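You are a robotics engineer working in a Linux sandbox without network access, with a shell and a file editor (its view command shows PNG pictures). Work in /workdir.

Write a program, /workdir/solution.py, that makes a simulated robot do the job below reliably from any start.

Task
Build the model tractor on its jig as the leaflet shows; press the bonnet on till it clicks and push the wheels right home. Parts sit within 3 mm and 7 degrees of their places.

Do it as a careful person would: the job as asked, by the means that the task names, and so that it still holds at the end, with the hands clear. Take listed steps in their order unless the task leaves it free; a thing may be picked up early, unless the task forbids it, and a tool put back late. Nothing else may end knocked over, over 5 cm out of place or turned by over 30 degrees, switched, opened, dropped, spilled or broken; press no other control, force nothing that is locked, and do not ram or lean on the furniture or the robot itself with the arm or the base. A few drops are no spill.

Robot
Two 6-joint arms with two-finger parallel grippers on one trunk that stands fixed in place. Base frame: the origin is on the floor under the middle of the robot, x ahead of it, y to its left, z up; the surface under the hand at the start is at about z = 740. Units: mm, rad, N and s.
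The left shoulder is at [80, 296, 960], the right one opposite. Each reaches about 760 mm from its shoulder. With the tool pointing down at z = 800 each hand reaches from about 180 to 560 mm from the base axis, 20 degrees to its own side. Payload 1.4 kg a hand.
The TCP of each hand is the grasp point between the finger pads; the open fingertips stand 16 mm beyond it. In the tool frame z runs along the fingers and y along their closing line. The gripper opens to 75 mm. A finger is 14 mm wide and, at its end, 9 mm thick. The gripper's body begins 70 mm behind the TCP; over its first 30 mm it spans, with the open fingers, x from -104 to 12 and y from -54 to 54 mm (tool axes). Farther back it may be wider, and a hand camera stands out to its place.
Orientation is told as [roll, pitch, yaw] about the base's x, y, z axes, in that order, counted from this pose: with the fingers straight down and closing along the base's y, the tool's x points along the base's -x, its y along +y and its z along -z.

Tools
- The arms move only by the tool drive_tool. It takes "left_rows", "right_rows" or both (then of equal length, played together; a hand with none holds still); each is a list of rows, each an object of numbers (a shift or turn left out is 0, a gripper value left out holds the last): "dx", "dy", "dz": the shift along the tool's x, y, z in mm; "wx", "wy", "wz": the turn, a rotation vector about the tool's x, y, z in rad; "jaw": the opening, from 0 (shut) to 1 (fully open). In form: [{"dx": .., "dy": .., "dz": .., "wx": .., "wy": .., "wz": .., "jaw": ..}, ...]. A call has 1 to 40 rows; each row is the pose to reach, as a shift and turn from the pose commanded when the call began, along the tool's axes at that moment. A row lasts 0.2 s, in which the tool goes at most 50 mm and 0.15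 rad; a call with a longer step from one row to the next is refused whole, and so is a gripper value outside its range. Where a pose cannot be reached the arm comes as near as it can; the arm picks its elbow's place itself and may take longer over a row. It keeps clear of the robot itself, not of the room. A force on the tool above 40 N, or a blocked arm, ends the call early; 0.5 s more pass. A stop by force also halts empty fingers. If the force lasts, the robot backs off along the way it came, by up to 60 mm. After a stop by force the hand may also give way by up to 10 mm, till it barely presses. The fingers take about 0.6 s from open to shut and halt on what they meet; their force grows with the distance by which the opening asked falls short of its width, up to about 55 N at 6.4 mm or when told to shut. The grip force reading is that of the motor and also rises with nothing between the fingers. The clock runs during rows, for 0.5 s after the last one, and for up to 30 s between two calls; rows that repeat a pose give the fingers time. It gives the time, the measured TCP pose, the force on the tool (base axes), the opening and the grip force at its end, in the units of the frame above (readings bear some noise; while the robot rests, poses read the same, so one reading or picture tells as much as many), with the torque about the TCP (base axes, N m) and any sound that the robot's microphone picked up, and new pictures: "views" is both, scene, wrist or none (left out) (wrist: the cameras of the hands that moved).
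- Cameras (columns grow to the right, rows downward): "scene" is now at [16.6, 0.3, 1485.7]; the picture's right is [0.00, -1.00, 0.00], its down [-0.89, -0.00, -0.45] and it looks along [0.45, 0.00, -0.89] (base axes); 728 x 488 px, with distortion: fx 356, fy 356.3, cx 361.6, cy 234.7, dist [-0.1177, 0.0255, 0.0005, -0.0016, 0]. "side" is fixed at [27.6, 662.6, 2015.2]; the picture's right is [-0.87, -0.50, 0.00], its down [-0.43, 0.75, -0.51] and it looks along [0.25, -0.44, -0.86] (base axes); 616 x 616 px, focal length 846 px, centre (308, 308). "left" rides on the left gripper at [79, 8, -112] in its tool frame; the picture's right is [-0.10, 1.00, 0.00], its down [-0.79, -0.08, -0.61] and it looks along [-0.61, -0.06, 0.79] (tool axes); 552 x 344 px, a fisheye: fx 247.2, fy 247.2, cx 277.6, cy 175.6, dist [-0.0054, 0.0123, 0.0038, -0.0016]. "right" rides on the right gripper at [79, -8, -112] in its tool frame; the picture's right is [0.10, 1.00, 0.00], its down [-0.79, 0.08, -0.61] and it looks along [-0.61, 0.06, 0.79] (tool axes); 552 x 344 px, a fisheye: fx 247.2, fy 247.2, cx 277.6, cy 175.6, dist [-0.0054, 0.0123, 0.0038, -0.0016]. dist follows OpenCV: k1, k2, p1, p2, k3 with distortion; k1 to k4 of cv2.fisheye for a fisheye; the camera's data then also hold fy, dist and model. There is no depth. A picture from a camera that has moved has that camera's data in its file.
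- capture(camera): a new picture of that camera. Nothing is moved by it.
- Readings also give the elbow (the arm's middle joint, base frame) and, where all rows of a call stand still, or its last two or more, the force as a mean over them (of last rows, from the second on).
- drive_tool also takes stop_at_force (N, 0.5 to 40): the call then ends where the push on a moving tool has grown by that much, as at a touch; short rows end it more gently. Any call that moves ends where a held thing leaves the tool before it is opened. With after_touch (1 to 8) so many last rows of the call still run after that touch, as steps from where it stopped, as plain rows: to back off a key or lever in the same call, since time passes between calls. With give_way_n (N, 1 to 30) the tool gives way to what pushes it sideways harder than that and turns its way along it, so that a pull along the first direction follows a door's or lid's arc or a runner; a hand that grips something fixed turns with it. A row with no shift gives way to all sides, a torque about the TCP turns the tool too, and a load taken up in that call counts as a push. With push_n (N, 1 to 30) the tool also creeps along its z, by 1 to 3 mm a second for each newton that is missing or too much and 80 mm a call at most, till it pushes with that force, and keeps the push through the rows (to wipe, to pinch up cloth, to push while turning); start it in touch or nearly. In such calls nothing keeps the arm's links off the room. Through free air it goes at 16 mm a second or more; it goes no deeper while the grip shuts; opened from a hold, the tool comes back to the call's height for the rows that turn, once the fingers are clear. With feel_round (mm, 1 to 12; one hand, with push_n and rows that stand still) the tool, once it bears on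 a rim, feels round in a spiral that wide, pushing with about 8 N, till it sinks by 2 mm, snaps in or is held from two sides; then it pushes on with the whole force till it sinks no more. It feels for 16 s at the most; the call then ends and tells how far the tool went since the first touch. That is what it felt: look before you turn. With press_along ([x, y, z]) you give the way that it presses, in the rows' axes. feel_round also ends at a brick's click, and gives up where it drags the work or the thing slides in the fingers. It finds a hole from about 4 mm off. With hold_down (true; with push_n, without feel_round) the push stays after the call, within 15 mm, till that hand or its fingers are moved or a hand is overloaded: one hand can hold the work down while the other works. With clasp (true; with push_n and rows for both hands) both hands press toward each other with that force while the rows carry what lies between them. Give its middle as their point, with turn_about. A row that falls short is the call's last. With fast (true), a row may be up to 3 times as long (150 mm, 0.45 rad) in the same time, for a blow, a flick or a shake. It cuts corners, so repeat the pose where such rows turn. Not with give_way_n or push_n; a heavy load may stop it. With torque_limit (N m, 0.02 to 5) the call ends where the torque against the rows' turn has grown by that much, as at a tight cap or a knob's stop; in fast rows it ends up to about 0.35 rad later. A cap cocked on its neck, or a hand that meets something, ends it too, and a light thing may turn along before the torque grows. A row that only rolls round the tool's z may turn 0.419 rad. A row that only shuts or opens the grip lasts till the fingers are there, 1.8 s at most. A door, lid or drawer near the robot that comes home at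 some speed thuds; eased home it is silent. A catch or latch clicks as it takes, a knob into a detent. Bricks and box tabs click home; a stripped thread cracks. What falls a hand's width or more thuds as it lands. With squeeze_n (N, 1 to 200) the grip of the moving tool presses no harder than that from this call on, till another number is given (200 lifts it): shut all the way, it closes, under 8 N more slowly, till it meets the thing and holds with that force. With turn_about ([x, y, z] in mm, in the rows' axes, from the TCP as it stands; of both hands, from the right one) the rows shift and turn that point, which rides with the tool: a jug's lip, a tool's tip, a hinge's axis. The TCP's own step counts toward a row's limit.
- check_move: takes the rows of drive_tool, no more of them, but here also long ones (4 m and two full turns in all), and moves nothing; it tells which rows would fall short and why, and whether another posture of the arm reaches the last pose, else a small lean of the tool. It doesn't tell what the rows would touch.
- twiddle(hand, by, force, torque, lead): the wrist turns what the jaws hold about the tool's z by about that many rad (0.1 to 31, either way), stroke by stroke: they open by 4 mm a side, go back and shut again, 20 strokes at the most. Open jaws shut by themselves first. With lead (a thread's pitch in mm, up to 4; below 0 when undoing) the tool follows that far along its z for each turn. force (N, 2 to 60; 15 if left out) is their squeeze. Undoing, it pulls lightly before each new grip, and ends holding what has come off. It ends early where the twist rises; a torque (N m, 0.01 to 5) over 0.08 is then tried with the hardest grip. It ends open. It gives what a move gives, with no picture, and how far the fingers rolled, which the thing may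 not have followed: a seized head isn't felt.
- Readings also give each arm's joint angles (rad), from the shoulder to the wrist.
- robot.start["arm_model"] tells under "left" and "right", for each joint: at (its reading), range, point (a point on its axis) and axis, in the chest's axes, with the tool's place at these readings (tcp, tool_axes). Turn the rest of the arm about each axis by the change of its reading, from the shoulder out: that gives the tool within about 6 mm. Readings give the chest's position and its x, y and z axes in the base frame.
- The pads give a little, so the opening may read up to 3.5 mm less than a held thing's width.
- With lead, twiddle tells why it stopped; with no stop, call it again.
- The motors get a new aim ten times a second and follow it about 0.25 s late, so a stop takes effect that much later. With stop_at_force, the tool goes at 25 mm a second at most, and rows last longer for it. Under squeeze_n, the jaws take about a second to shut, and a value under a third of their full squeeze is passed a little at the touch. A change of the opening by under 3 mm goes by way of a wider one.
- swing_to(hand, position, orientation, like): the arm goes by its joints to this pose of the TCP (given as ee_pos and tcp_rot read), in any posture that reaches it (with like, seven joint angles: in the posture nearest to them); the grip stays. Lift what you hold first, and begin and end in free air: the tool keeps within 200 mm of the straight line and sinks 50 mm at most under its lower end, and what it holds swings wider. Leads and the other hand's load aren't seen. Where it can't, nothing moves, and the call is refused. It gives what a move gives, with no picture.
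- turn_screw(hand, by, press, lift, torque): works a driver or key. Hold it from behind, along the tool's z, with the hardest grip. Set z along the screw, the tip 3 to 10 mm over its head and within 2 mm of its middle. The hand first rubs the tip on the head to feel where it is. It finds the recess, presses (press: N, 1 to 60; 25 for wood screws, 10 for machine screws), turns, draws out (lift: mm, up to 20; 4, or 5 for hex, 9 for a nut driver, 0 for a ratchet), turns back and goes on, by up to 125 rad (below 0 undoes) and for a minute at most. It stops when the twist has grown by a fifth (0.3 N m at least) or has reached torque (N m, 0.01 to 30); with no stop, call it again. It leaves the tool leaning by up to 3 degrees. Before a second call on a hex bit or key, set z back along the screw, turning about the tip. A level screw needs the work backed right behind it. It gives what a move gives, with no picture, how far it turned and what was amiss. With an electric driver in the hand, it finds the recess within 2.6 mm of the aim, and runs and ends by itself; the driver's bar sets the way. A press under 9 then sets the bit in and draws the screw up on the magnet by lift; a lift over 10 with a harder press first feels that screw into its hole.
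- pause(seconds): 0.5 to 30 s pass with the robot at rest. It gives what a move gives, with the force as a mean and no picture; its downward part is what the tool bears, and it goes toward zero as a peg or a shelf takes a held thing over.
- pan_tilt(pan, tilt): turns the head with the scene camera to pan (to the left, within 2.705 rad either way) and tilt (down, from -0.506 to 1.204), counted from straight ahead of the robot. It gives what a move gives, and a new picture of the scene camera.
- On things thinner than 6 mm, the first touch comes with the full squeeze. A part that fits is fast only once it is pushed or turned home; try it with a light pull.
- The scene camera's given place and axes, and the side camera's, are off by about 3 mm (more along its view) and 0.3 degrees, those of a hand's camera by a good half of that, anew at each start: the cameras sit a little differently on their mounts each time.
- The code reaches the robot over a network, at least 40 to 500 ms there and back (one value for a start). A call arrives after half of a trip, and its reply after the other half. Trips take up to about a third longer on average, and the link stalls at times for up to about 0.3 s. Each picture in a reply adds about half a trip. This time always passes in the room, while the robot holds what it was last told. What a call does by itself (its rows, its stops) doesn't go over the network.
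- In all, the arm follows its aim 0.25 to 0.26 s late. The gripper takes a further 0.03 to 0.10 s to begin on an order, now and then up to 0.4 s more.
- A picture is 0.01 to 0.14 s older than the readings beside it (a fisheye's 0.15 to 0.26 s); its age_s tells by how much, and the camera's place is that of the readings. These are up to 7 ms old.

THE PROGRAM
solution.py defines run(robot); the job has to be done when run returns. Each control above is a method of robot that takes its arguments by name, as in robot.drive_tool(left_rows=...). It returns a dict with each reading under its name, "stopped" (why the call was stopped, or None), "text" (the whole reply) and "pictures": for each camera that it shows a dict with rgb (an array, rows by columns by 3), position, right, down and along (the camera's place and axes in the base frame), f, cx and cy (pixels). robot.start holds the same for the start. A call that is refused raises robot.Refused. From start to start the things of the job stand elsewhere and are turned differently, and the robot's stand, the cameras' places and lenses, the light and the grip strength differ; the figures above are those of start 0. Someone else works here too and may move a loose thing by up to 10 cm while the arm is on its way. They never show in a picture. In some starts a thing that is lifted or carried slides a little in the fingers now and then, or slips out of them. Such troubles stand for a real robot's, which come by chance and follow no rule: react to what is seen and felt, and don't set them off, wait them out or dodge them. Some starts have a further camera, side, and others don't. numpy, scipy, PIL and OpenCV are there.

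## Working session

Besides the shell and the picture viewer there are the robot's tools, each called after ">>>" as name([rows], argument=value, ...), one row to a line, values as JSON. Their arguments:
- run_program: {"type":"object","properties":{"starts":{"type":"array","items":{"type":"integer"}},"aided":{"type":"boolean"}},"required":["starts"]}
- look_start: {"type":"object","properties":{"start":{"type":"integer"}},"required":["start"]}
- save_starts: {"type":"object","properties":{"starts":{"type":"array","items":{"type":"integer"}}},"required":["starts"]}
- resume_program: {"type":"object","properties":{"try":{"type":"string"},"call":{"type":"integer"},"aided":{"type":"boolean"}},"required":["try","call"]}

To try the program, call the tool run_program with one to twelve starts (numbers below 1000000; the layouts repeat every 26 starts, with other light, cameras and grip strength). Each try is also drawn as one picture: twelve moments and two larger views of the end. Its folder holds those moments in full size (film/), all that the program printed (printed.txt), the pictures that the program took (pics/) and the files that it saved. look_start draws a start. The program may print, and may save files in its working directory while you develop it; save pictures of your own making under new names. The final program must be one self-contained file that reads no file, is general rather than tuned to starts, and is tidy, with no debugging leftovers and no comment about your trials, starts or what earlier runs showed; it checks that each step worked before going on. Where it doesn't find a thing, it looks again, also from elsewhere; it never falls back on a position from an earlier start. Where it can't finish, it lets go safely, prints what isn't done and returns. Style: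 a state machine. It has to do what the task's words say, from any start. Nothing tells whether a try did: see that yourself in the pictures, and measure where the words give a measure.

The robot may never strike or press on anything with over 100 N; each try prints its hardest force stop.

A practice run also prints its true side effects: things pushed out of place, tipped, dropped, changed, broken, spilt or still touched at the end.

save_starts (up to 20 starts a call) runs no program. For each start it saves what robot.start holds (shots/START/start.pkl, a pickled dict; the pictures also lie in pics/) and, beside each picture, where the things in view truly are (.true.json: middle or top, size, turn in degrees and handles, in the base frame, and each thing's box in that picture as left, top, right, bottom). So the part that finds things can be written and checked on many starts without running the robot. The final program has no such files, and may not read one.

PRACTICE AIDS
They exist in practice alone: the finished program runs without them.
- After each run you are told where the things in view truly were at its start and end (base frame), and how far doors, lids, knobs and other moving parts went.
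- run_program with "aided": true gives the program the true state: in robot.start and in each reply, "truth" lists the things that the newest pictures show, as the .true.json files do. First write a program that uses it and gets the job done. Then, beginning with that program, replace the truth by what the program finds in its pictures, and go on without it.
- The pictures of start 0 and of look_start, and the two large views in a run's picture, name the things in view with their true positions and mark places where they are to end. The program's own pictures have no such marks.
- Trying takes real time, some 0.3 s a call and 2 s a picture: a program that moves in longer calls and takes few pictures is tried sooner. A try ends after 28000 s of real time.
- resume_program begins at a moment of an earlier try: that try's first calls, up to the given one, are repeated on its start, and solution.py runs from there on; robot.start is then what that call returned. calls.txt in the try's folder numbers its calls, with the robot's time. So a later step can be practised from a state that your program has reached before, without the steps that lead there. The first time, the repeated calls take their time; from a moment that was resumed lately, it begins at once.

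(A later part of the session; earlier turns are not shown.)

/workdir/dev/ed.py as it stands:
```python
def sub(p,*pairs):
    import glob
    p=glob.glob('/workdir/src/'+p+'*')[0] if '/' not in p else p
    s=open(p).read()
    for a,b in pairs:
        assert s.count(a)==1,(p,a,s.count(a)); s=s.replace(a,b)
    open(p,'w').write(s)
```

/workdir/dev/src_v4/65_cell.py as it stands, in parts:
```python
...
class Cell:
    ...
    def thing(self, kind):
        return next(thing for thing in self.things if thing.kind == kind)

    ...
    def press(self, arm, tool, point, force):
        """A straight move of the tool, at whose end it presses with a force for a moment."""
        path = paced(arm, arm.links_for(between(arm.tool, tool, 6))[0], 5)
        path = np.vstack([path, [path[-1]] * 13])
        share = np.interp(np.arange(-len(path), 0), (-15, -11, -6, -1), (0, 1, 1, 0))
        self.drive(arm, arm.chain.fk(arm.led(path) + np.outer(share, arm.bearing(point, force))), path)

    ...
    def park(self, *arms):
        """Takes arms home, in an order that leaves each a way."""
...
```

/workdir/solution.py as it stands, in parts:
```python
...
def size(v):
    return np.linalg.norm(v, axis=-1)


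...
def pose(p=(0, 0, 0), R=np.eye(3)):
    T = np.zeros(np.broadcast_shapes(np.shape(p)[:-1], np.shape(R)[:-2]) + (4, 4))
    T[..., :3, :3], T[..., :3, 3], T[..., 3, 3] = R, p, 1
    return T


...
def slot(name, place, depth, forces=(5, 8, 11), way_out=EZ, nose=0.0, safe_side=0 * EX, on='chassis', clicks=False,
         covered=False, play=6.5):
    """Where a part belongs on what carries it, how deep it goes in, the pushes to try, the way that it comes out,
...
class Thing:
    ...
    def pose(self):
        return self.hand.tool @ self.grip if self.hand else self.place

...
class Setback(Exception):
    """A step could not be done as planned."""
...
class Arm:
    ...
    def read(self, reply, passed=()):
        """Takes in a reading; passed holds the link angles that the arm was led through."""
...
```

```bash
cd /workdir; wc -l solution.py; cmp solution.py dev/final_v4.py && echo same; cat src/47_slots.py; cat src/90_job.py
```

```text
3076 solution.py
same
# ----------------------------------------------------------------------------------------------
# The leaflet's steps
# ----------------------------------------------------------------------------------------------
def slot(name, place, depth, forces=(5, 8, 11), way_out=EZ, nose=0.0, safe_side=0 * EX, on='chassis', clicks=False,
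         covered=False, play=6.5):
    """Where a part belongs on what carries it, how deep it goes in, the pushes to try, the way that it comes out,
    how far its leading face lies from its origin, a shift toward where a miss does not tip the chassis,
    and by how many degrees it may seem to sit turned."""
    return SimpleNamespace(name=name, kind=name.split(',')[0], place=place, depth=depth, forces=forces, way_out=way_out,
                           nose=nose, safe_side=safe_side, on=on, clicks=clicks, covered=covered, play=play)


SIDES = ((1, 'right'), (-1, 'left'))
AXLE_PUSHES = (3, 3.5, 4)  # a harder push from the side would shove the chassis off its jig
SLOTS = [
    slot('radiator', pose((0, 80.9, 45.9)), 5.8, covered=True),
    slot('engine', pose((0, 39.8, 46.7)), 4.7, covered=True),
    slot('bonnet', pose((0, 44.8, 71.9)), 14, (14, 22, 31), safe_side=0.5 * EX, clicks=True),
    slot('exhaust', pose((0, 17.1, 22.0)), 9.6, on='bonnet'),
    slot('seat', pose((0, -56, 63.7)), 9.0),
    slot('steering wheel', pose((0, -16, 93.9)), 11.3, play=5.2),
    *[slot(f'mudguard, {side}', spin(EZ, 90 - 90 * s, (28 * s, -55, 58.7)), 10.0) for s, side in SIDES],
    *[slot(f'front wheel, {side}', pose((40.2 * s, 70, 31.8)), 16.4, AXLE_PUSHES, s * EX, 6.5) for s, side in SIDES],
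    *[slot(f'rear wheel, {side}', pose((47 * s, -55.1, 50.4)), 24.2, AXLE_PUSHES, s * EX, 10.9) for s, side in SIDES],
]
# ----------------------------------------------------------------------------------------------
# The job as a state machine: each state does one step, checks it, and names the state to follow
# ----------------------------------------------------------------------------------------------
SETBACKS_PER_STEP, LEVELLINGS_PER_STEP, REPAIRS_PER_PART = 15, 6, 4
TURN_PER_REPAIR = 22.0  # degrees; the hand has no room for more between the parts


class Job:
    def __init__(self, robot):
        self.cell = Cell(robot)
        self.survey, self.hands = Survey(self.cell), Hands(self.cell)
        self.todo, self.repairs, self.setbacks, self.levellings = list(SLOTS), [], 0, 0
        self.ready = self.clearing = False
        self.part = self.step = self.fitting = None

    def advance(self, state):
        try:
            return getattr(self, state)()
        except (Setback, self.cell.robot.Refused) as trouble:
            print(f'{state}: {trouble}')
            self.setbacks += 1
            return 'recover' if self.setbacks <= SETBACKS_PER_STEP else 'give_up'

    @property
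    def wants_levelling(self):
        cell = self.cell
        return cell.askew and cell.thing('bonnet').slot and self.levellings < LEVELLINGS_PER_STEP

    def settle(self):
        """The arms have done what they were at."""
        for arm in self.cell.arms:
            arm.aim = arm.retreat = None

    def reopen(self, thing):
        """Puts a fitted part back at the head of the list, unless it was seen to often enough."""
        if self.repairs.count(thing.slot.name) >= REPAIRS_PER_PART:
            return False
        self.repairs.append(thing.slot.name)
        self.todo, self.part, thing.slot = [thing.slot, *self.todo], thing, None
        return True

    def set_up(self):
        cell, survey = self.cell, self.survey
        for arm in cell.arms:
            cell.follow(arm, [arm.home], 32)
        survey.find_board()
        survey.take_stock()
        for arm in cell.arms:
            survey.calibrate(arm)
        survey.find_chassis()
        self.ready = True
        return 'choose'

    def choose(self):
        cell, self.clearing = self.cell, False
        bonnet = cell.thing('bonnet')
        if self.wants_levelling:
            return 'level'
        if bonnet.slot and not cell.latched and self.reopen(bonnet):
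            return 'grip_again'
        if not self.todo:
            return 'inspect'
        self.survey.take_stock()
        parts = [thing for thing in cell.loose() if thing.kind == self.todo[0].kind]
        found = [thing for thing in parts if thing.place is not None]
        if not found:
            self.survey.search(parts[0])
            return 'choose'
        self.part = min(found, key=lambda thing: len(found) > 1 and Plan(cell, thing, self.todo[0]).price)
        return 'plan' if self.part.examined else 'examine'

    def examine(self):
        self.survey.examine(self.part)
        return 'plan'

    def plan(self):
        cell, part = self.cell, self.part
        self.settle()
        if self.clearing:
            self.step = (easiest_rest(cell, part, 3 * self.setbacks) if part.hand
                         else easiest_take(cell, part, EZ * LIFT, FINE_LEANS))
            self.clearing = bool(self.step) or part.kind != self.todo[0].kind
        if not self.clearing:
            self.step = Plan(cell, part, self.todo[0]).step
        if self.step:
            return self.step.kind
        if self.clearing:
            return 'give_up'
        self.setbacks += 1
        return 'make_room' if self.setbacks <= SETBACKS_PER_STEP else 'give_up'

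    def make_room(self):
        """No grasp will do: the part, or a neighbour in its way, is set down elsewhere; or the part is nudged."""
        cell, part = self.cell, self.part
        self.clearing = True
        if part.hand:
            return 'plan'
        neighbours = [thing for thing in cell.loose() if thing is not part and thing.place is not None]
        for thing in sorted(neighbours, key=lambda thing: size(thing.middle - part.middle))[:4]:
            place, thing.place = thing.place, None
            helps, thing.place = Plan(cell, part, self.todo[0]).step, place
            if helps:
                self.part = thing
                return 'plan' if thing.examined else 'examine'
        if part.kind not in HOLDERS:
            self.step = (easiest_take(cell, part, EZ * LIFT) or easiest_take(cell, part, EZ * LIFT, FINE_LEANS)
                         or easiest_nudge(cell, part))
            if self.step:
                return self.step.kind
        part.examined = False
        raise Setback(f'no grasp takes the {part.kind} to its place')

    def nudge(self):
        self.hands.nudge(self.part, self.step)
        self.clearing = False
        return 'examine'

    def take(self):
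        self.hands.take(self.part, self.step)
        return 'plan'

    def hand_over(self):
        self.hands.hand_over(self.part, self.step)
        return 'plan'

    def put_down(self):
        self.hands.put_down(self.part, self.step.place)
        self.survey.examine(self.part)
        return 'choose' if self.clearing else 'plan'

    def insert(self):
        self.fitting = Fitting(self.hands, self.part, self.todo[0], self.step.place)
        self.fitting.approach()
        return 'level' if self.cell.leans and self.wants_levelling else 'enter'

    def enter(self):
        self.fitting.enter()
        return 'push_home'

    def push_home(self):
        self.fitting.push_home()
        return 'release'

    def release(self):
        self.hands.let_go(self.part)
        if self.survey.seating(self.part, self.todo[0], self.fitting.look()) == 'home':
            return 'tick_off'
        return 'check'

    def check(self):
        """A closer look at a part that may or may not be in its slot."""
        part, slot = self.part, self.todo[0]
        pts = cube(self.cell.slot_pose(slot)[0][:3, 3], 15)
        views = self.survey.look_over(pts, ((0.3, -0.7, -0.7), (0.3, 0.7, -0.7)))
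        verdict = self.survey.seating(part, slot, views)
        if verdict == 'away':
            part.forget()
            raise Setback(f'the {part.kind} is not in its slot')
        return 'tick_off' if verdict == 'home' or self.repairs.count(slot.name) >= REPAIRS_PER_PART else 'grip_again'

    def grip_again(self):
        cell, part, slot = self.cell, self.part, self.todo[0]
        print(f'the {part.kind} is not right home')
        self.repairs.append(slot.name)
        step = easiest_take(cell, part, cell.slot_pose(slot)[1])
        if step is None:
            return 'tick_off'
        self.hands.grip(part, step)
        seat = turned_toward(part.pose, cell.nearest_seat(slot, part.pose), TURN_PER_REPAIR)
        self.fitting = Fitting(self.hands, part, slot, seat)
        self.fitting.post_observer()
        return 'push_home'

    def tick_off(self):
        self.settle()
        self.part.slot, self.part = self.todo.pop(0), None
        self.setbacks = self.levellings = 0
        return 'choose'

    def level(self):
        """The chassis has been disturbed. Where it has not settled on its jig again, it is put back."""
        cell, bonnet = self.cell, self.cell.thing('bonnet')
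        self.levellings += 1
        cell.park(*cell.arms)
        self.survey.find_tractor()
        step = (cell.leans or cell.off_jig) and easiest_take(cell, bonnet, 4 * EZ)
        note('  lean', cell.lean, cell.askew, show(cell.chassis.pose), step and step.arm.side, cell.robot.file)
        cell.askew = bool(step)
        if step:
            print('the chassis does not sit on its jig')
            self.hands.level(bonnet, step)
            self.settle()
        return 'recover'

    def inspect(self):
        """Looks the whole tractor over, and sees again to a part that has come out of place."""
        self.cell.park(*self.cell.arms)
        views = self.survey.look_over(cube((0, 0, 30), 70), ((0.7, 0, -0.7), (0, -0.7, -0.7), (0, 0.7, -0.7)))
        if self.wants_levelling:
            return 'level'
        amiss = [thing for thing in self.cell.things[1:] if thing.slot and not thing.slot.covered
                 and (self.survey.seating(thing, thing.slot, views) != 'home' or thing.slot.clicks > self.cell.latched)]
        if any(self.reopen(thing) for thing in amiss):
            return 'check'
        self.todo = [thing.slot for thing in amiss]
        return 'finish'

    def recover(self):
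        cell, part = self.cell, self.part
        for arm in cell.arms:
            self.hands.withdraw(arm)
        if not self.ready:
            return 'set_up'
        if self.wants_levelling:
            return 'level'
        if cell.askew:
            cell.place_base(cell.chassis, pose())
        if part and part.hand:
            unknown, often = not self.hands.finds_grip(part), self.setbacks % 4 == 3
            may_roll = part.kind in HOLDERS  # so it is set down for a new look only as a last resort
            self.clearing |= (unknown and often) if may_roll else (unknown or often)
            cell.park(*cell.arms)
            cell.look_from_head()
            return 'plan'
        if part and part.place is not None and not part.examined:
            slot = self.todo[0]
            if apart(part.place, cell.slot_pose(slot)[0])[0] < slot.depth + 25:
                return 'check'
            if part.overview is None:
                part.forget()
        return 'choose'

    def give_up(self):
        """Sets down what is held, where it can."""
        for arm in self.cell.arms:
            with suppress(Setback, self.cell.robot.Refused):
                self.hands.withdraw(arm)
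                held = self.cell.held_by(arm)
                step = held and easiest_rest(self.cell, held, 48)
                if step:
                    self.hands.put_down(held, step.place)
        return 'finish'

    def finish(self):
        with suppress(Setback, self.cell.robot.Refused):
            self.cell.park(*self.cell.arms)
        print('not done: ' + '; '.join(slot.name for slot in self.todo) if self.todo else 'the tractor is built')


def run(robot):
    job, state = Job(robot), 'set_up'
    while state:
        state = job.advance(state)
```

```bash
cd /workdir; cat src/85_fitting.py
```

```text
# ----------------------------------------------------------------------------------------------
# Fitting a held part into its slot: short strokes, each aimed by what both hands' cameras show
# ----------------------------------------------------------------------------------------------
class Search:
    """Odds for where a hole truly lies, across the way in, from where the pictures put it."""

    STEP = 0.15

    def __init__(self, way_out, middle):
        first = unit(np.cross(way_out, EY))
        a, b = np.mgrid[-22:23, -22:23] * self.STEP
        self.way_out = way_out
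        self.places = middle + a[..., None] * first + b[..., None] * np.cross(way_out, first)
        self.odds = (1 + (a * a + b * b) / 0.6) ** -2.2

    def missed_at(self, place):
        distance = size(np.cross(self.places - place, self.way_out))
        self.odds *= 0.15 + 0.85 / (1 + np.exp((0.7 - distance) / 0.12))

    @property
    def best(self):
        chances = ndimage.gaussian_filter(self.odds, 0.65 / self.STEP, mode='constant')
        return self.places.reshape(-1, 3)[chances.argmax()]


class Fitting:
    def __init__(self, hands, thing, slot, seat):
        self.hands, self.cell, self.thing, self.slot = hands, hands.cell, thing, slot
        self.arm, self.eyes, self.planned_grip = thing.hand, [thing.hand], thing.first_grip
        self.share = self.base_share = 1.0
        self.turn, self.goal = inv(self.cell.slot_pose(slot)[0]) @ seat, seat
        reachable = [hover for hover in HOVERS if self.arm.links_for(self.tool_at(slot.depth + hover))[1] > 0.06]
        self.hover = max(reachable, default=min(HOVERS))

    @property
    def way_out(self):
        return self.cell.slot_pose(self.slot)[1]

    @property
    def seat(self):
        """The chosen one of the poses, all alike, in which the part sits in its slot."""
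        return self.cell.slot_pose(self.slot)[0] @ self.turn

    def nose(self, T):
        return apply(T, -self.slot.nose * self.way_out @ self.seat[:3, :3])

    def offset(self):
        """How far the part's nose is from home: along the way out, and across it."""
        off = self.nose(self.thing.pose) - self.nose(self.seat)
        return off @ self.way_out, off - self.way_out * (off @ self.way_out)

    def entered(self):
        height, aside = self.offset()
        return height < self.slot.depth - 2.2 and size(aside) < (3 if height > self.slot.depth - 6 else 4.5)

    def tool_at(self, height, aside=0.0):
        return shifted(self.goal, self.way_out * height + aside) @ inv(self.thing.grip)

    @property
    def given_way(self):
        """Whether the chassis leans under the push; it will right itself, so the goal stays."""
        return apart(self.seat, self.goal)[1] > 2.5

    def look(self):
        """New views from the hands, and from them the pose of what the part goes onto."""
        views = [self.cell.look(arm) for arm in self.eyes]
        self.base_share = self.cell.follow_base(self.cell.thing(self.slot.on), views)
        return views

    def watch(self, arriving=False):
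        views = self.look()
        if self.base_share < FAIR_SHARE - 0.07:
            raise Setback(f'the {self.slot.on} is not where it was')
        if arriving or not self.given_way:
            self.goal = self.seat
        share = self.hands.measure_grip(self.thing, views, arriving)
        if share < max(FAIR_SHARE, self.share - 0.14) and not arriving:
            share = self.hands.measure_grip(self.thing, views, True)
        self.share = share
        if share < FAIR_SHARE:
            raise Setback(f'the {self.thing.kind} is not in the hand as it should be')
        note_shares(share, self.base_share)

    def post_observer(self):
        """Puts the other hand where it sees the part's leading side from a new direction, if it can."""
        cell, arm, thing, way_out, tool = self.cell, self.arm, self.thing, self.way_out, self.tool_at(0)
        skin = apply(shifted(self.seat, way_out * (self.slot.depth + 3)), thing.shape.skin)
        leading = skin[np.argsort(skin @ way_out)[:len(skin) // 2]]
        own = unit(leading.mean(0) - apply(arm.tool, arm.mount[:3, 3]))
        swept = [body for T in (tool, backed(tool)) for body in arm.bodies(arm.links_for(T)[0])]
        with suppress(Setback):
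            self.eyes = [arm, cell.go_to_see([cell.other(arm)], leading[::len(leading) // 25], cell.bodies(thing),
                                             lambda d: 2 * np.abs(d @ own) + 1.5 * (d @ way_out) ** 2, 150, 330, swept)]

    def approach(self):
        cell, arm = self.cell, self.arm
        cell.park(cell.other(arm))
        arm.aim = self.tool_at(0)
        cell.travel(arm, arm.links_for(self.tool_at(self.slot.depth + self.hover))[0])
        self.post_observer()
        self.watch(arriving=True)

    def strike(self, stroke, aim):
        if self.thing.first_grip is not self.planned_grip:
            raise Setback(f'the {self.thing.kind} has turned in the hand')
        self.cell.strike(stroke, aim)
        self.watch()

    def enter(self):
        """Brings the part's nose into the mouth of its slot."""
        cell, arm, depth, way_out = self.cell, self.arm, self.slot.depth, self.way_out
        arm.retreat = SimpleNamespace(tool=arm.tool, opening=open_for(self.thing.width))
        stroke = cell.stroke(arm, self.tool_at(depth + 5), way_out, self.hover - 5, 8.5)
        search = Search(way_out, self.slot.safe_side)
        self.strike(stroke, stroke.goal)
        arm.learn_lags(stroke.ways)
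        bias, leaned = gap(stroke.goal, arm.tool), 0
        note('  hover', off(self.thing.pose, self.seat), SHARES, 'bias', bias[:3], np.degrees(bias[3:]), show(cell.chassis.pose), len(self.eyes))
        for strokes in range(2, 12):
            aim = nudged(self.tool_at(depth - 3.5, search.best), -bias)
            self.strike(stroke, aim)
            height, aside = self.offset()
            note('  peck', search.best, '%.1f' % (height - depth), aside, off(self.thing.pose, self.seat), SHARES, cell.robot.file)
            if size(aside) > 9 or height > depth + 12:
                break
            if self.entered():
                return
            miss = gap(aim, arm.tool)[:3] - bias[:3]
            bias[:3] += (miss - way_out * (miss @ way_out)) / min(strokes, 3)
            toward = search.best - aside
            steady = not self.given_way and toward @ self.slot.safe_side < 0.5
            if size(toward) < 1.7 and steady and self.wiggles_in(toward / 2):
                return
            # a part that tips the chassis has caught it on the side that goes down
            search.missed_at(search.best - 0.3 * unit([*cell.lean, 0]) if self.given_way else aside)
            leaned += size(cell.lean) * self.given_way
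            if leaned > 16:
                raise Setback(f'the chassis gives way to the {self.thing.kind}')
        raise Setback(f'the {self.thing.kind} does not go in')

    def wiggles_in(self, toward):
        """Wiggles the part on the mouth of its slot, for as long as it sinks."""
        for _ in range(3):
            height = self.offset()[0]
            self.cell.wiggle(self.arm, shifted(self.arm.tool, toward - 5.5 * self.way_out), self.way_out)
            self.watch()
            note('  wiggle %.1f' % (self.offset()[0] - self.slot.depth), self.offset()[1], SHARES, show(self.cell.chassis.pose))
            if self.entered() or self.given_way or self.offset()[0] > height - 0.8 or size(self.offset()[1]) > 3:
                break
            toward = 0
        return self.entered()

    def push_home(self):
        cell, slot, correction = self.cell, self.slot, np.zeros(3)
        for force in slot.forces:
            cell.press(self.arm, self.tool_at(0, correction), self.nose(self.thing.pose), -self.way_out * force)
            self.watch()
            note('  pressed %.0f' % force, off(self.thing.pose, self.seat), SHARES, cell.robot.force[self.arm.side], 'base', show(cell.chassis.pose), cell.robot.file)
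            height, aside = self.offset()
            if size(aside) > 5:
                raise Setback(f'the {self.thing.kind} has missed its slot')
            if height < 0.8 and (cell.latched or not slot.clicks):
                return
            correction -= 0.8 * aside
        if height > 4 and slot.way_out[2] and not slot.clicks:
            raise Setback(f'the {self.thing.kind} does not go home')
```

```bash
cd /workdir; grep -n "lean\b\|leans\|askew\|off_jig" src/65_cell.py src/68_survey.py src/80_hands.py; sed -n '/def press/,/def park/p' src/65_cell.py; sed -n '/def withdraw/,/^    def /p' src/80_hands.py; cat dev/h10.py
```

```text
src/65_cell.py:4:LEVEL = np.array([4.0, 1.5])  # degrees by which the chassis may lean sideways and lengthways
src/65_cell.py:9:    """The chassis as it leans over an edge of its jig; the farther it leans, the more it has slid off that edge."""
src/65_cell.py:40:        self.latched = self.askew = False
src/65_cell.py:74:    def lean(self):
src/65_cell.py:75:        """By how many degrees the chassis leans to its right and forward."""
src/65_cell.py:79:    def leans(self):
src/65_cell.py:80:        return bool((np.abs(self.lean) > LEVEL).any())
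src/65_cell.py:83:    def off_jig(self):
src/65_cell.py:298:        self.askew = share < FAIR_SHARE or self.leans
src/80_hands.py:40:        arm.aim = thing.pose @ grasp @ step.lean
src/80_hands.py:47:        tool = fit.pose @ grasp @ step.lean
src/80_hands.py:117:        one that only leans is drawn against the low side."""
src/80_hands.py:120:        low_side, cheek, off_jig = unit([*cell.lean, 0]), np.array([0, 30, 43.0]), cell.off_jig
src/80_hands.py:123:        if off_jig:
    def press(self, arm, tool, point, force):
        """A straight move of the tool, at whose end it presses with a force for a moment."""
        path = paced(arm, arm.links_for(between(arm.tool, tool, 6))[0], 5)
        path = np.vstack([path, [path[-1]] * 13])
        share = np.interp(np.arange(-len(path), 0), (-15, -11, -6, -1), (0, 1, 1, 0))
        self.drive(arm, arm.chain.fk(arm.led(path) + np.outer(share, arm.bearing(point, force))), path)

    def wiggle(self, arm, tool, way_out):
        """Leans toward poses round one that lies beyond what the tool touches, so that a lead-in can draw a part in."""
        ways = swung(way_out, np.arange(12) * np.pi / 3, unit(np.cross(way_out, EY)))
        links = arm.links_for(shifted(tool, np.vstack([ways * np.linspace(1.0, 2.2, 12)[:, None], (0, 0, 0)])))[0]
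        commands = links + arm.lead(np.where(links > arm.links, 1, -1))
        self.drive(arm, arm.chain.fk(np.repeat(commands, 2, 0)))

    def ease(self, arm):
        """Takes the load off the joints."""
        now, slack = arm.chain.ik(arm.command)[0], arm.links + arm.SAG
        self.drive(arm, arm.chain.fk(np.linspace(now, slack, 3)[1:]))

    def set_jaws(self, arm, opening, squeeze=200):
        self.drive(arm, [arm.command], opening=opening, squeeze_n=squeeze)

    def back_away(self, arm):
        """A short straight move, mostly up and back, along the way that leaves the most room."""
        ways = unit(EZ - arm.tool[:3, 2] + self.random.normal(0, 0.8, (60, 3)))
        paths = arm.links_along(shifted(arm.tool, ways[:, None] * np.linspace(5, 40, 8)[:, None]))
        links = paths.reshape(-1, 6)
        room = np.minimum(self.clearance(arm, links, self.obstacles(arm)), arm.trunk_room(links) + 5)
        self.follow(arm, paths[np.exp(-room / 4).reshape(len(ways), -1).sum(1).argmin()], 7)

    def park(self, *arms):
    def withdraw(self, arm):
        """After a setback: takes a hand back into free air, and notes the pose that let it down.
        A bonnet that has clicked is let go, or it would lift the tractor."""
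        held = self.cell.held_by(arm)
        if held and arm.opening < max(held.width - 6, 0.75):
            held.drop()
        elif held and held.kind == 'bonnet' and self.cell.latched:
            self.let_go(held)
        if arm.aim is not None:
            arm.letdowns.append(arm.aim)
            arm.aim = None
        if arm.retreat:
            self.draw_back(arm)

    def measure_grip(self, thing, views, wide):
exec(open('/workdir/dev/world.py').read())
job,state=unsnap('/workdir/runs/051_start384/snap_0657_insert.pkl')
cell=job.cell; part=job.part; arm=part.hand
f=Fitting(job.hands,part,job.todo[0],job.step.place)
goal=arm.links_for(f.tool_at(f.slot.depth+f.hover))[0]; way=cell.route(arm,goal)
path=paced(arm,way,32,partial(cell.clearance,arm,obstacles=cell.obstacles(arm),opening=None)); P=(arm.tool_at(path)@part.grip)
print(len(path),'grip',show(inv(part.grip))); print(P[::3,:3,3].T)
job,state=unsnap('/workdir/runs/051_start384/snap_0659_recover.pkl'); print('dropped at',job.part.place[:3,3])
def note(*a): print('    ',*a[1:4],end='')
for run in sorted(glob.glob('/workdir/runs/051_start3[5-7]*'))+sorted(glob.glob('/workdir/runs/050_start33[467]')):
    job,_=unsnap(run+'/snap_*_finish.pkl'); cell=job.cell; print(run[-3:],end='')
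    for k in ('radiator','engine'):
        t=cell.thing(k); t.place=cell.slot_pose(t.slot)[0]; job.survey.seating(t,t.slot,cell.views[-3:])
    print()
```

```bash
cd /workdir; cat src/80_hands.py | sed -n 1,260p
```

```text
# ----------------------------------------------------------------------------------------------
# What the hands do with a part
# ----------------------------------------------------------------------------------------------
def held_leeway(arm, shift):
    """A held part can only slide and turn between the pads."""
    R = np.kron(np.eye(2), arm.tool[:3, :3])
    return R @ leeway((shift, 0.5, shift), (0.4, 1.5 * shift, 0.4)) @ R.T


def holds(arm, width):
    """Whether the shut fingers' opening suits a part's width; the pads give a little."""
    return max(width - 4.5, 0.75) < arm.opening < width + 2


class Hands:
    def __init__(self, cell):
        self.cell = cell

    def reach(self, arm, tool, way_out, length, within=2.0):
        """Brings the tool to a pose in free air; it does not push on where something holds it up."""
        stroke, aim, miss = self.cell.stroke(arm, tool, way_out, length), tool, np.zeros(6)
        for attempt in range(3):
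            self.cell.strike(stroke, aim)
            before, miss = miss, gap(arm.tool, tool)
            note('  reach', miss[:3], np.degrees(miss[3:]))
            if attempt == 0 and size(miss[:3]) < 3 * within:
                arm.learn_lags(stroke.ways)
            if size(miss[:3]) < within:
                return
            if max(miss[2], before[2]) < -within:
                break
            aim = nudged(aim, miss * min(0.6 if attempt else 1, 3 * within / size(miss[:3])))
        self.cell.ease(arm)
        if size(miss[:3]) > 2 * within:
            raise Setback(f'the {arm.side} hand does not get to its place')

    def grasp(self, arm, thing, step, doubt):
        """Closes a hand on a part, after a last look at it; gives the part's pose in the tool's frame."""
        cell, grasp, width = self.cell, step.grasp, step.width
        arm.aim = thing.pose @ grasp @ step.lean
        cell.travel(arm, arm.links_for(backed(arm.aim))[0], step.opening)
        fit = fit_edges(thing.shape, thing.pose, [cell.look(arm)], cell.bodies(thing), doubt)
        note('  refit', show(fit.pose, thing.pose), '%.2f %.0f' % (fit.share, fit.length), cell.robot.file)
        if fit.share < FAIR_SHARE and fit.length > 12:
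            thing.examined = False
            raise Setback(f'the {thing.kind} is not where it was')
        tool = fit.pose @ grasp @ step.lean
        thing.place, thing.examined = fit.pose, False
        arm.retreat = SimpleNamespace(tool=backed(tool), opening=step.opening)
        self.reach(arm, tool, -tool[:3, 2], BACK_OFF)
        cell.set_jaws(arm, 0, 20 if (thing.kind, width) in EDGE_PINCHES else 200)
        note('  width %.1f of %.1f' % (arm.opening, width), show(arm.tool, tool))
        if not holds(arm, width):
            raise Setback(f'the {arm.side} hand has not got the {thing.kind} as meant')
        meant = inv(arm.tool) @ tool
        return nudged(meant, np.r_[0, -meant[1, 3], 0, np.cross(meant[:3, 1], EY)]) @ inv(grasp)

    def grip(self, thing, step):
        self.cell.park(self.cell.other(step.arm))
        thing.place = step.place
        thing.hold(step.arm, self.grasp(step.arm, thing, step, leeway(0.7, 1)), step.width)

    def take(self, thing, step):
        cell, arm = self.cell, step.arm
        self.grip(thing, step)
        low, grip = arm.tool, thing.grip
        arm.retreat.tool = shifted(low, EZ * LIFT)
        cell.slide(arm, arm.retreat.tool)
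        self.check_grip(thing)
        if (thing.kind, thing.width) in EDGE_PINCHES and size(gap(grip, thing.grip)[[3, 5]]) > deg(6):
            cell.slide(arm, shifted(low, 3 * EZ))
            self.let_go(thing)
            raise Setback(f'the {thing.kind} has rolled between the fingers')

    def hand_over(self, thing, step):
        cell, giver, taker = self.cell, step.arm, self.cell.other(step.arm)
        cell.park(taker)
        giver.aim = step.tool
        cell.travel(giver, giver.links_for(step.tool)[0])
        planned_grip = thing.first_grip
        self.check_grip(thing)
        if thing.first_grip is not planned_grip:
            raise Setback(f'the {thing.kind} has turned in the hand')
        grip = self.grasp(taker, thing, step, leeway(2.5, 1))
        opening = open_for(thing.width)
        thing.hold(taker, grip, step.width)
        taker.retreat = None
        cell.set_jaws(giver, opening)
        cell.slide(giver, backed(giver.tool, 45))
        self.check_grip(thing)

    def put_down(self, thing, place):
        cell, arm = self.cell, thing.hand
        cell.park(cell.other(arm))
        arm.aim = place @ inv(thing.grip)
        cell.travel(arm, arm.links_for(shifted(arm.aim, EZ * LIFT))[0])
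        self.measure_grip(thing, [cell.look(arm)], True)
        tool = place @ inv(thing.grip)
        cell.press(arm, tool, thing.middle, -1.0 * EZ)
        note('  down', show(arm.tool, tool))
        self.let_go(thing)

    def nudge(self, thing, step):
        cell, arm = self.cell, step.arm
        cell.park(cell.other(arm))
        arm.aim = step.tool
        cell.travel(arm, arm.links_for(shifted(step.tool, DESCENT * EZ))[0], 0)
        cell.look(arm)
        arm.retreat = SimpleNamespace(tool=arm.tool, opening=0)
        self.reach(arm, step.tool, EZ, DESCENT, 3.0)
        thing.place, thing.examined, thing.overview = step.place, False, None
        cell.slide(arm, shifted(step.tool, step.shift), 4)
        cell.slide(arm, shifted(step.tool, step.shift - 10 * unit(step.shift) + DESCENT * EZ))

    def level(self, bonnet, step):
        """Takes the tractor by its bonnet, and sets it down on its jig. One that has left the jig is lifted back;
        one that only leans is drawn against the low side."""
        cell, arm = self.cell, step.arm
        cell.park(cell.other(arm))
        low_side, cheek, off_jig = unit([*cell.lean, 0]), np.array([0, 30, 43.0]), cell.off_jig
        tool = bonnet.slot.place @ inv(self.grasp(arm, bonnet, step, leeway(0.7, 1)))
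        cell.place_base(cell.chassis, pose())
        if off_jig:
            cell.slide(arm, shifted(arm.tool, 14 * EZ), 4)
            cell.slide(arm, shifted(tool, 24 * EZ), 4)
            arm.retreat.tool = backed(tool)
            self.reach(arm, shifted(tool, 9 * EZ), EZ, 15, 1.0)
            cell.press(arm, shifted(arm.tool, -9 * EZ), cheek, -2 * EZ)
        else:
            cell.press(arm, shifted(arm.tool, 3 * low_side), cheek, 1.5 * low_side)
            cell.press(arm, shifted(tool, 2.5 * low_side), cheek, -4 * EZ)
        note('  levelled', off(arm.tool, tool))
        cell.ease(arm)
        arm.retreat.tool = backed(arm.tool)
        self.draw_back(arm)

    def let_go(self, thing):
        """Opens the fingers and draws them back, so wide and along such a line as leaves them the most room."""
        cell, arm = self.cell, thing.hand
        cell.ease(arm)
        thing.place, thing.hand = thing.pose, None
        spares, slants = np.array(list(product((3.5, SPARE_TO_LEAVE, 13, 19, 26), (0, -0.35, 0.35, -0.8, 0.8)))).T
        openings, steps = open_for(thing.width, spares), np.linspace(0, BACK_OFF, 8)
        tools = arm.tool @ pose(unit(np.outer(slants, EX) - EZ)[:, None] * steps[:, None])
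        links = arm.links_along(tools)
        distance, angle = apart(arm.tool_at(links[:, -1]), tools[:, -1])
        room = cell.clearance(arm, links.reshape(-1, 6), cell.obstacles(arm), False, np.repeat(openings, len(steps)))
        trunk_room = arm.trunk_room(links[:, -1], openings)[:, None] + 3 + BACK_OFF - steps
        room = np.minimum(room.reshape(len(tools), -1), trunk_room)
        best = np.argmin(np.exp(-room / 3).sum(1) + 0.1 * np.abs(slants) + distance + angle / 4)
        note('  leaves', spares[best], slants[best], room[best])
        arm.retreat = SimpleNamespace(tool=tools[best, -1], opening=openings[best])
        self.draw_back(arm)

    def draw_back(self, arm):
        cell, retreat, arm.retreat = self.cell, arm.retreat, None
        if not cell.held_by(arm):
            cell.set_jaws(arm, retreat.opening)
        cell.slide(arm, retreat.tool)
        if cell.clearance(arm, arm.links[None], cell.obstacles(arm)) < 6:
            note('  tight')
            cell.back_away(arm)

    def withdraw(self, arm):
        """After a setback: takes a hand back into free air, and notes the pose that let it down.
        A bonnet that has clicked is let go, or it would lift the tractor."""
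        held = self.cell.held_by(arm)
        if held and arm.opening < max(held.width - 6, 0.75):
            held.drop()
        elif held and held.kind == 'bonnet' and self.cell.latched:
            self.let_go(held)
        if arm.aim is not None:
            arm.letdowns.append(arm.aim)
            arm.aim = None
        if arm.retreat:
            self.draw_back(arm)

    def measure_grip(self, thing, views, wide):
        """Finds how a held part lies between the fingers; gives the share of its edges that were found."""
        arm, others = thing.hand, self.cell.bodies(thing)
        prior = held_leeway(arm, 0.5 if not wide else 1.3 if len(views) == 1 else 2.0)
        last = arm.tool @ nudged(thing.first_grip, gap(thing.first_grip, thing.grip) * (1, 0.6, 1, 0.6, 1, 0.6))
        down = unit(np.cross(arm.tool[:3, 1], np.cross(-EZ + 0.05 * arm.tool[:3, 2], arm.tool[:3, 1])))
        guesses = [last]
        if wide:
            guesses += [*shifted(last, np.outer((3.5, 7), down)), arm.tool @ thing.first_grip]
        fits = [fit_edges(thing.shape, guess, views, others, prior) for guess in guesses]
        fit = max(fits, key=lambda fit: fit.share - size(gap(thing.pose, fit.pose)[:3]) / 150)
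        note('  grip', show(fit.pose, thing.pose), np.array([f.share for f in fits]) * 100, '%.0f' % fit.length, self.cell.robot.file) if wide else 0
        if wide and fit.share < 0.55 and fit.length > 12:
            twisted = self.twisted_fit(thing, views)
            note('  finds', show(twisted.pose, thing.pose), '%.2f > %.2f %.0f %d' % (fit.share, twisted.share, twisted.length, len(views)))
            if twisted.share > max(fit.share + 0.12, FAIR_SHARE + 0.08) and twisted.length > 25:
                fit, thing.first_grip = twisted, inv(arm.tool) @ twisted.pose
        if fit.share >= FAIR_SHARE:
            thing.grip = inv(arm.tool) @ fit.pose
        return fit.share if fit.length > 12 else FAIR_SHARE

    def twisted_fit(self, thing, views):
        """The best fit of a held part if it has slid or turned far between the pads, or rolled on its edges."""
        pads, others = thing.hand.tool @ pose(9 * EZ), self.cell.bodies(thing)

        def best(changes, prior):
            guesses = pads @ np.array(changes) @ inv(pads) @ thing.pose
            return max((fit_edges(thing.shape, T, views, others, prior) for T in guesses), key=lambda fit: fit.share)

        slid = best([*spin(EY, np.arange(-30, 31, 10)), *pose(6 * np.array([EX, -EX, EZ, -EZ]))],
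                    held_leeway(thing.hand, 2.5))
        rolled_over = best([spin(EY, turn) @ spin(axis, roll)
                            for turn, axis, roll in product((-10, 0, 10), (EX, EZ), (-10, 10))], leeway(3, 4))
        rolled_over.share -= 0.07  # it is the less likely
        return max(slid, rolled_over, key=lambda fit: fit.share)

    def finds_grip(self, thing):
        """Looks with both hands for a held part, and tells whether it is known again how that lies."""
        cell, arm = self.cell, thing.hand
        views, pts = [cell.look(arm)], apply(thing.pose, thing.shape.few_points)
        own = unit(thing.middle - views[0].eye)
        with suppress(Setback):
            views.append(cell.look(cell.go_to_see([cell.other(arm)], pts, cell.bodies(thing),
                                                  lambda d: 2 * np.abs(d @ own), 150, 330)))
        return self.measure_grip(thing, views, True) > FAIR_SHARE

    def check_grip(self, thing):
        if self.measure_grip(thing, [self.cell.look(thing.hand)], True) < FAIR_SHARE:
            raise Setback(f'the {thing.kind} is not in the hand as it should be')
```

```bash
cd /workdir; cat > /tmp/e.py <<'EOF'
exec(open('/workdir/dev/ed.py').read())
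sub('47_',("slot('radiator', pose((0, 80.9, 45.9)), 5.8, covered=True),","slot('radiator', pose((0, 80.9, 45.9)), 5.8, (2.5, 5, 8), covered=True),"))
sub('85_',("""        for force in slot.forces:
            cell.press(""","""        for force in slot.forces:
            if slot.clicks and size(cell.lean) > 9:  # a hard push would tip it off its jig
                raise Setback(f'the chassis gives way to the {self.thing.kind}')
            cell.press("""))
sub('90_',("""< slot.depth + 25:
                return 'check'""","""< slot.depth + 25:
                cell.park(*cell.arms)
                return 'check'"""))
EOF
python3 /tmp/e.py && python3 dev/mk.py && python3 dev/lint.py; diff solution.py dev/final_v4.py; cp solution.py dev/final_v5.py; rm -rf dev/src_v5; cp -r src dev/src_v5; sed -n '/def park/,/^    def /p' src/65_cell.py; python3 -c "import ast;ast.parse(open('solution.py').read())"; pgrep -af python
```

```text
3079 lines
unused def run 3076
long lines []
795c795
<     slot('radiator', pose((0, 80.9, 45.9)), 5.8, (2.5, 5, 8), covered=True),
---
>     slot('radiator', pose((0, 80.9, 45.9)), 5.8, covered=True),
2813,2814d2812
<             if slot.clicks and size(cell.lean) > 9:  # a hard push would tip it off its jig
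<                 raise Setback(f'the chassis gives way to the {self.thing.kind}')
3053d3050
<                 cell.park(*cell.arms)
    def park(self, *arms):
        """Takes arms home, in an order that leaves each a way."""
        arms = [arm for arm in arms if effort(arm.links - arm.home) > 30]
        while arms:
            arm, way = next(((arm, way) for arm in arms for way in [self.route(arm, arm.home)] if way), (arms[0], None))
            if way is None:
                self.back_away(arm)
            self.travel(arm, arm.home, way=way)
            arms.remove(arm)

    # -- looks ----------------------------------------------------------------------------------
    def look(self, arm):
```

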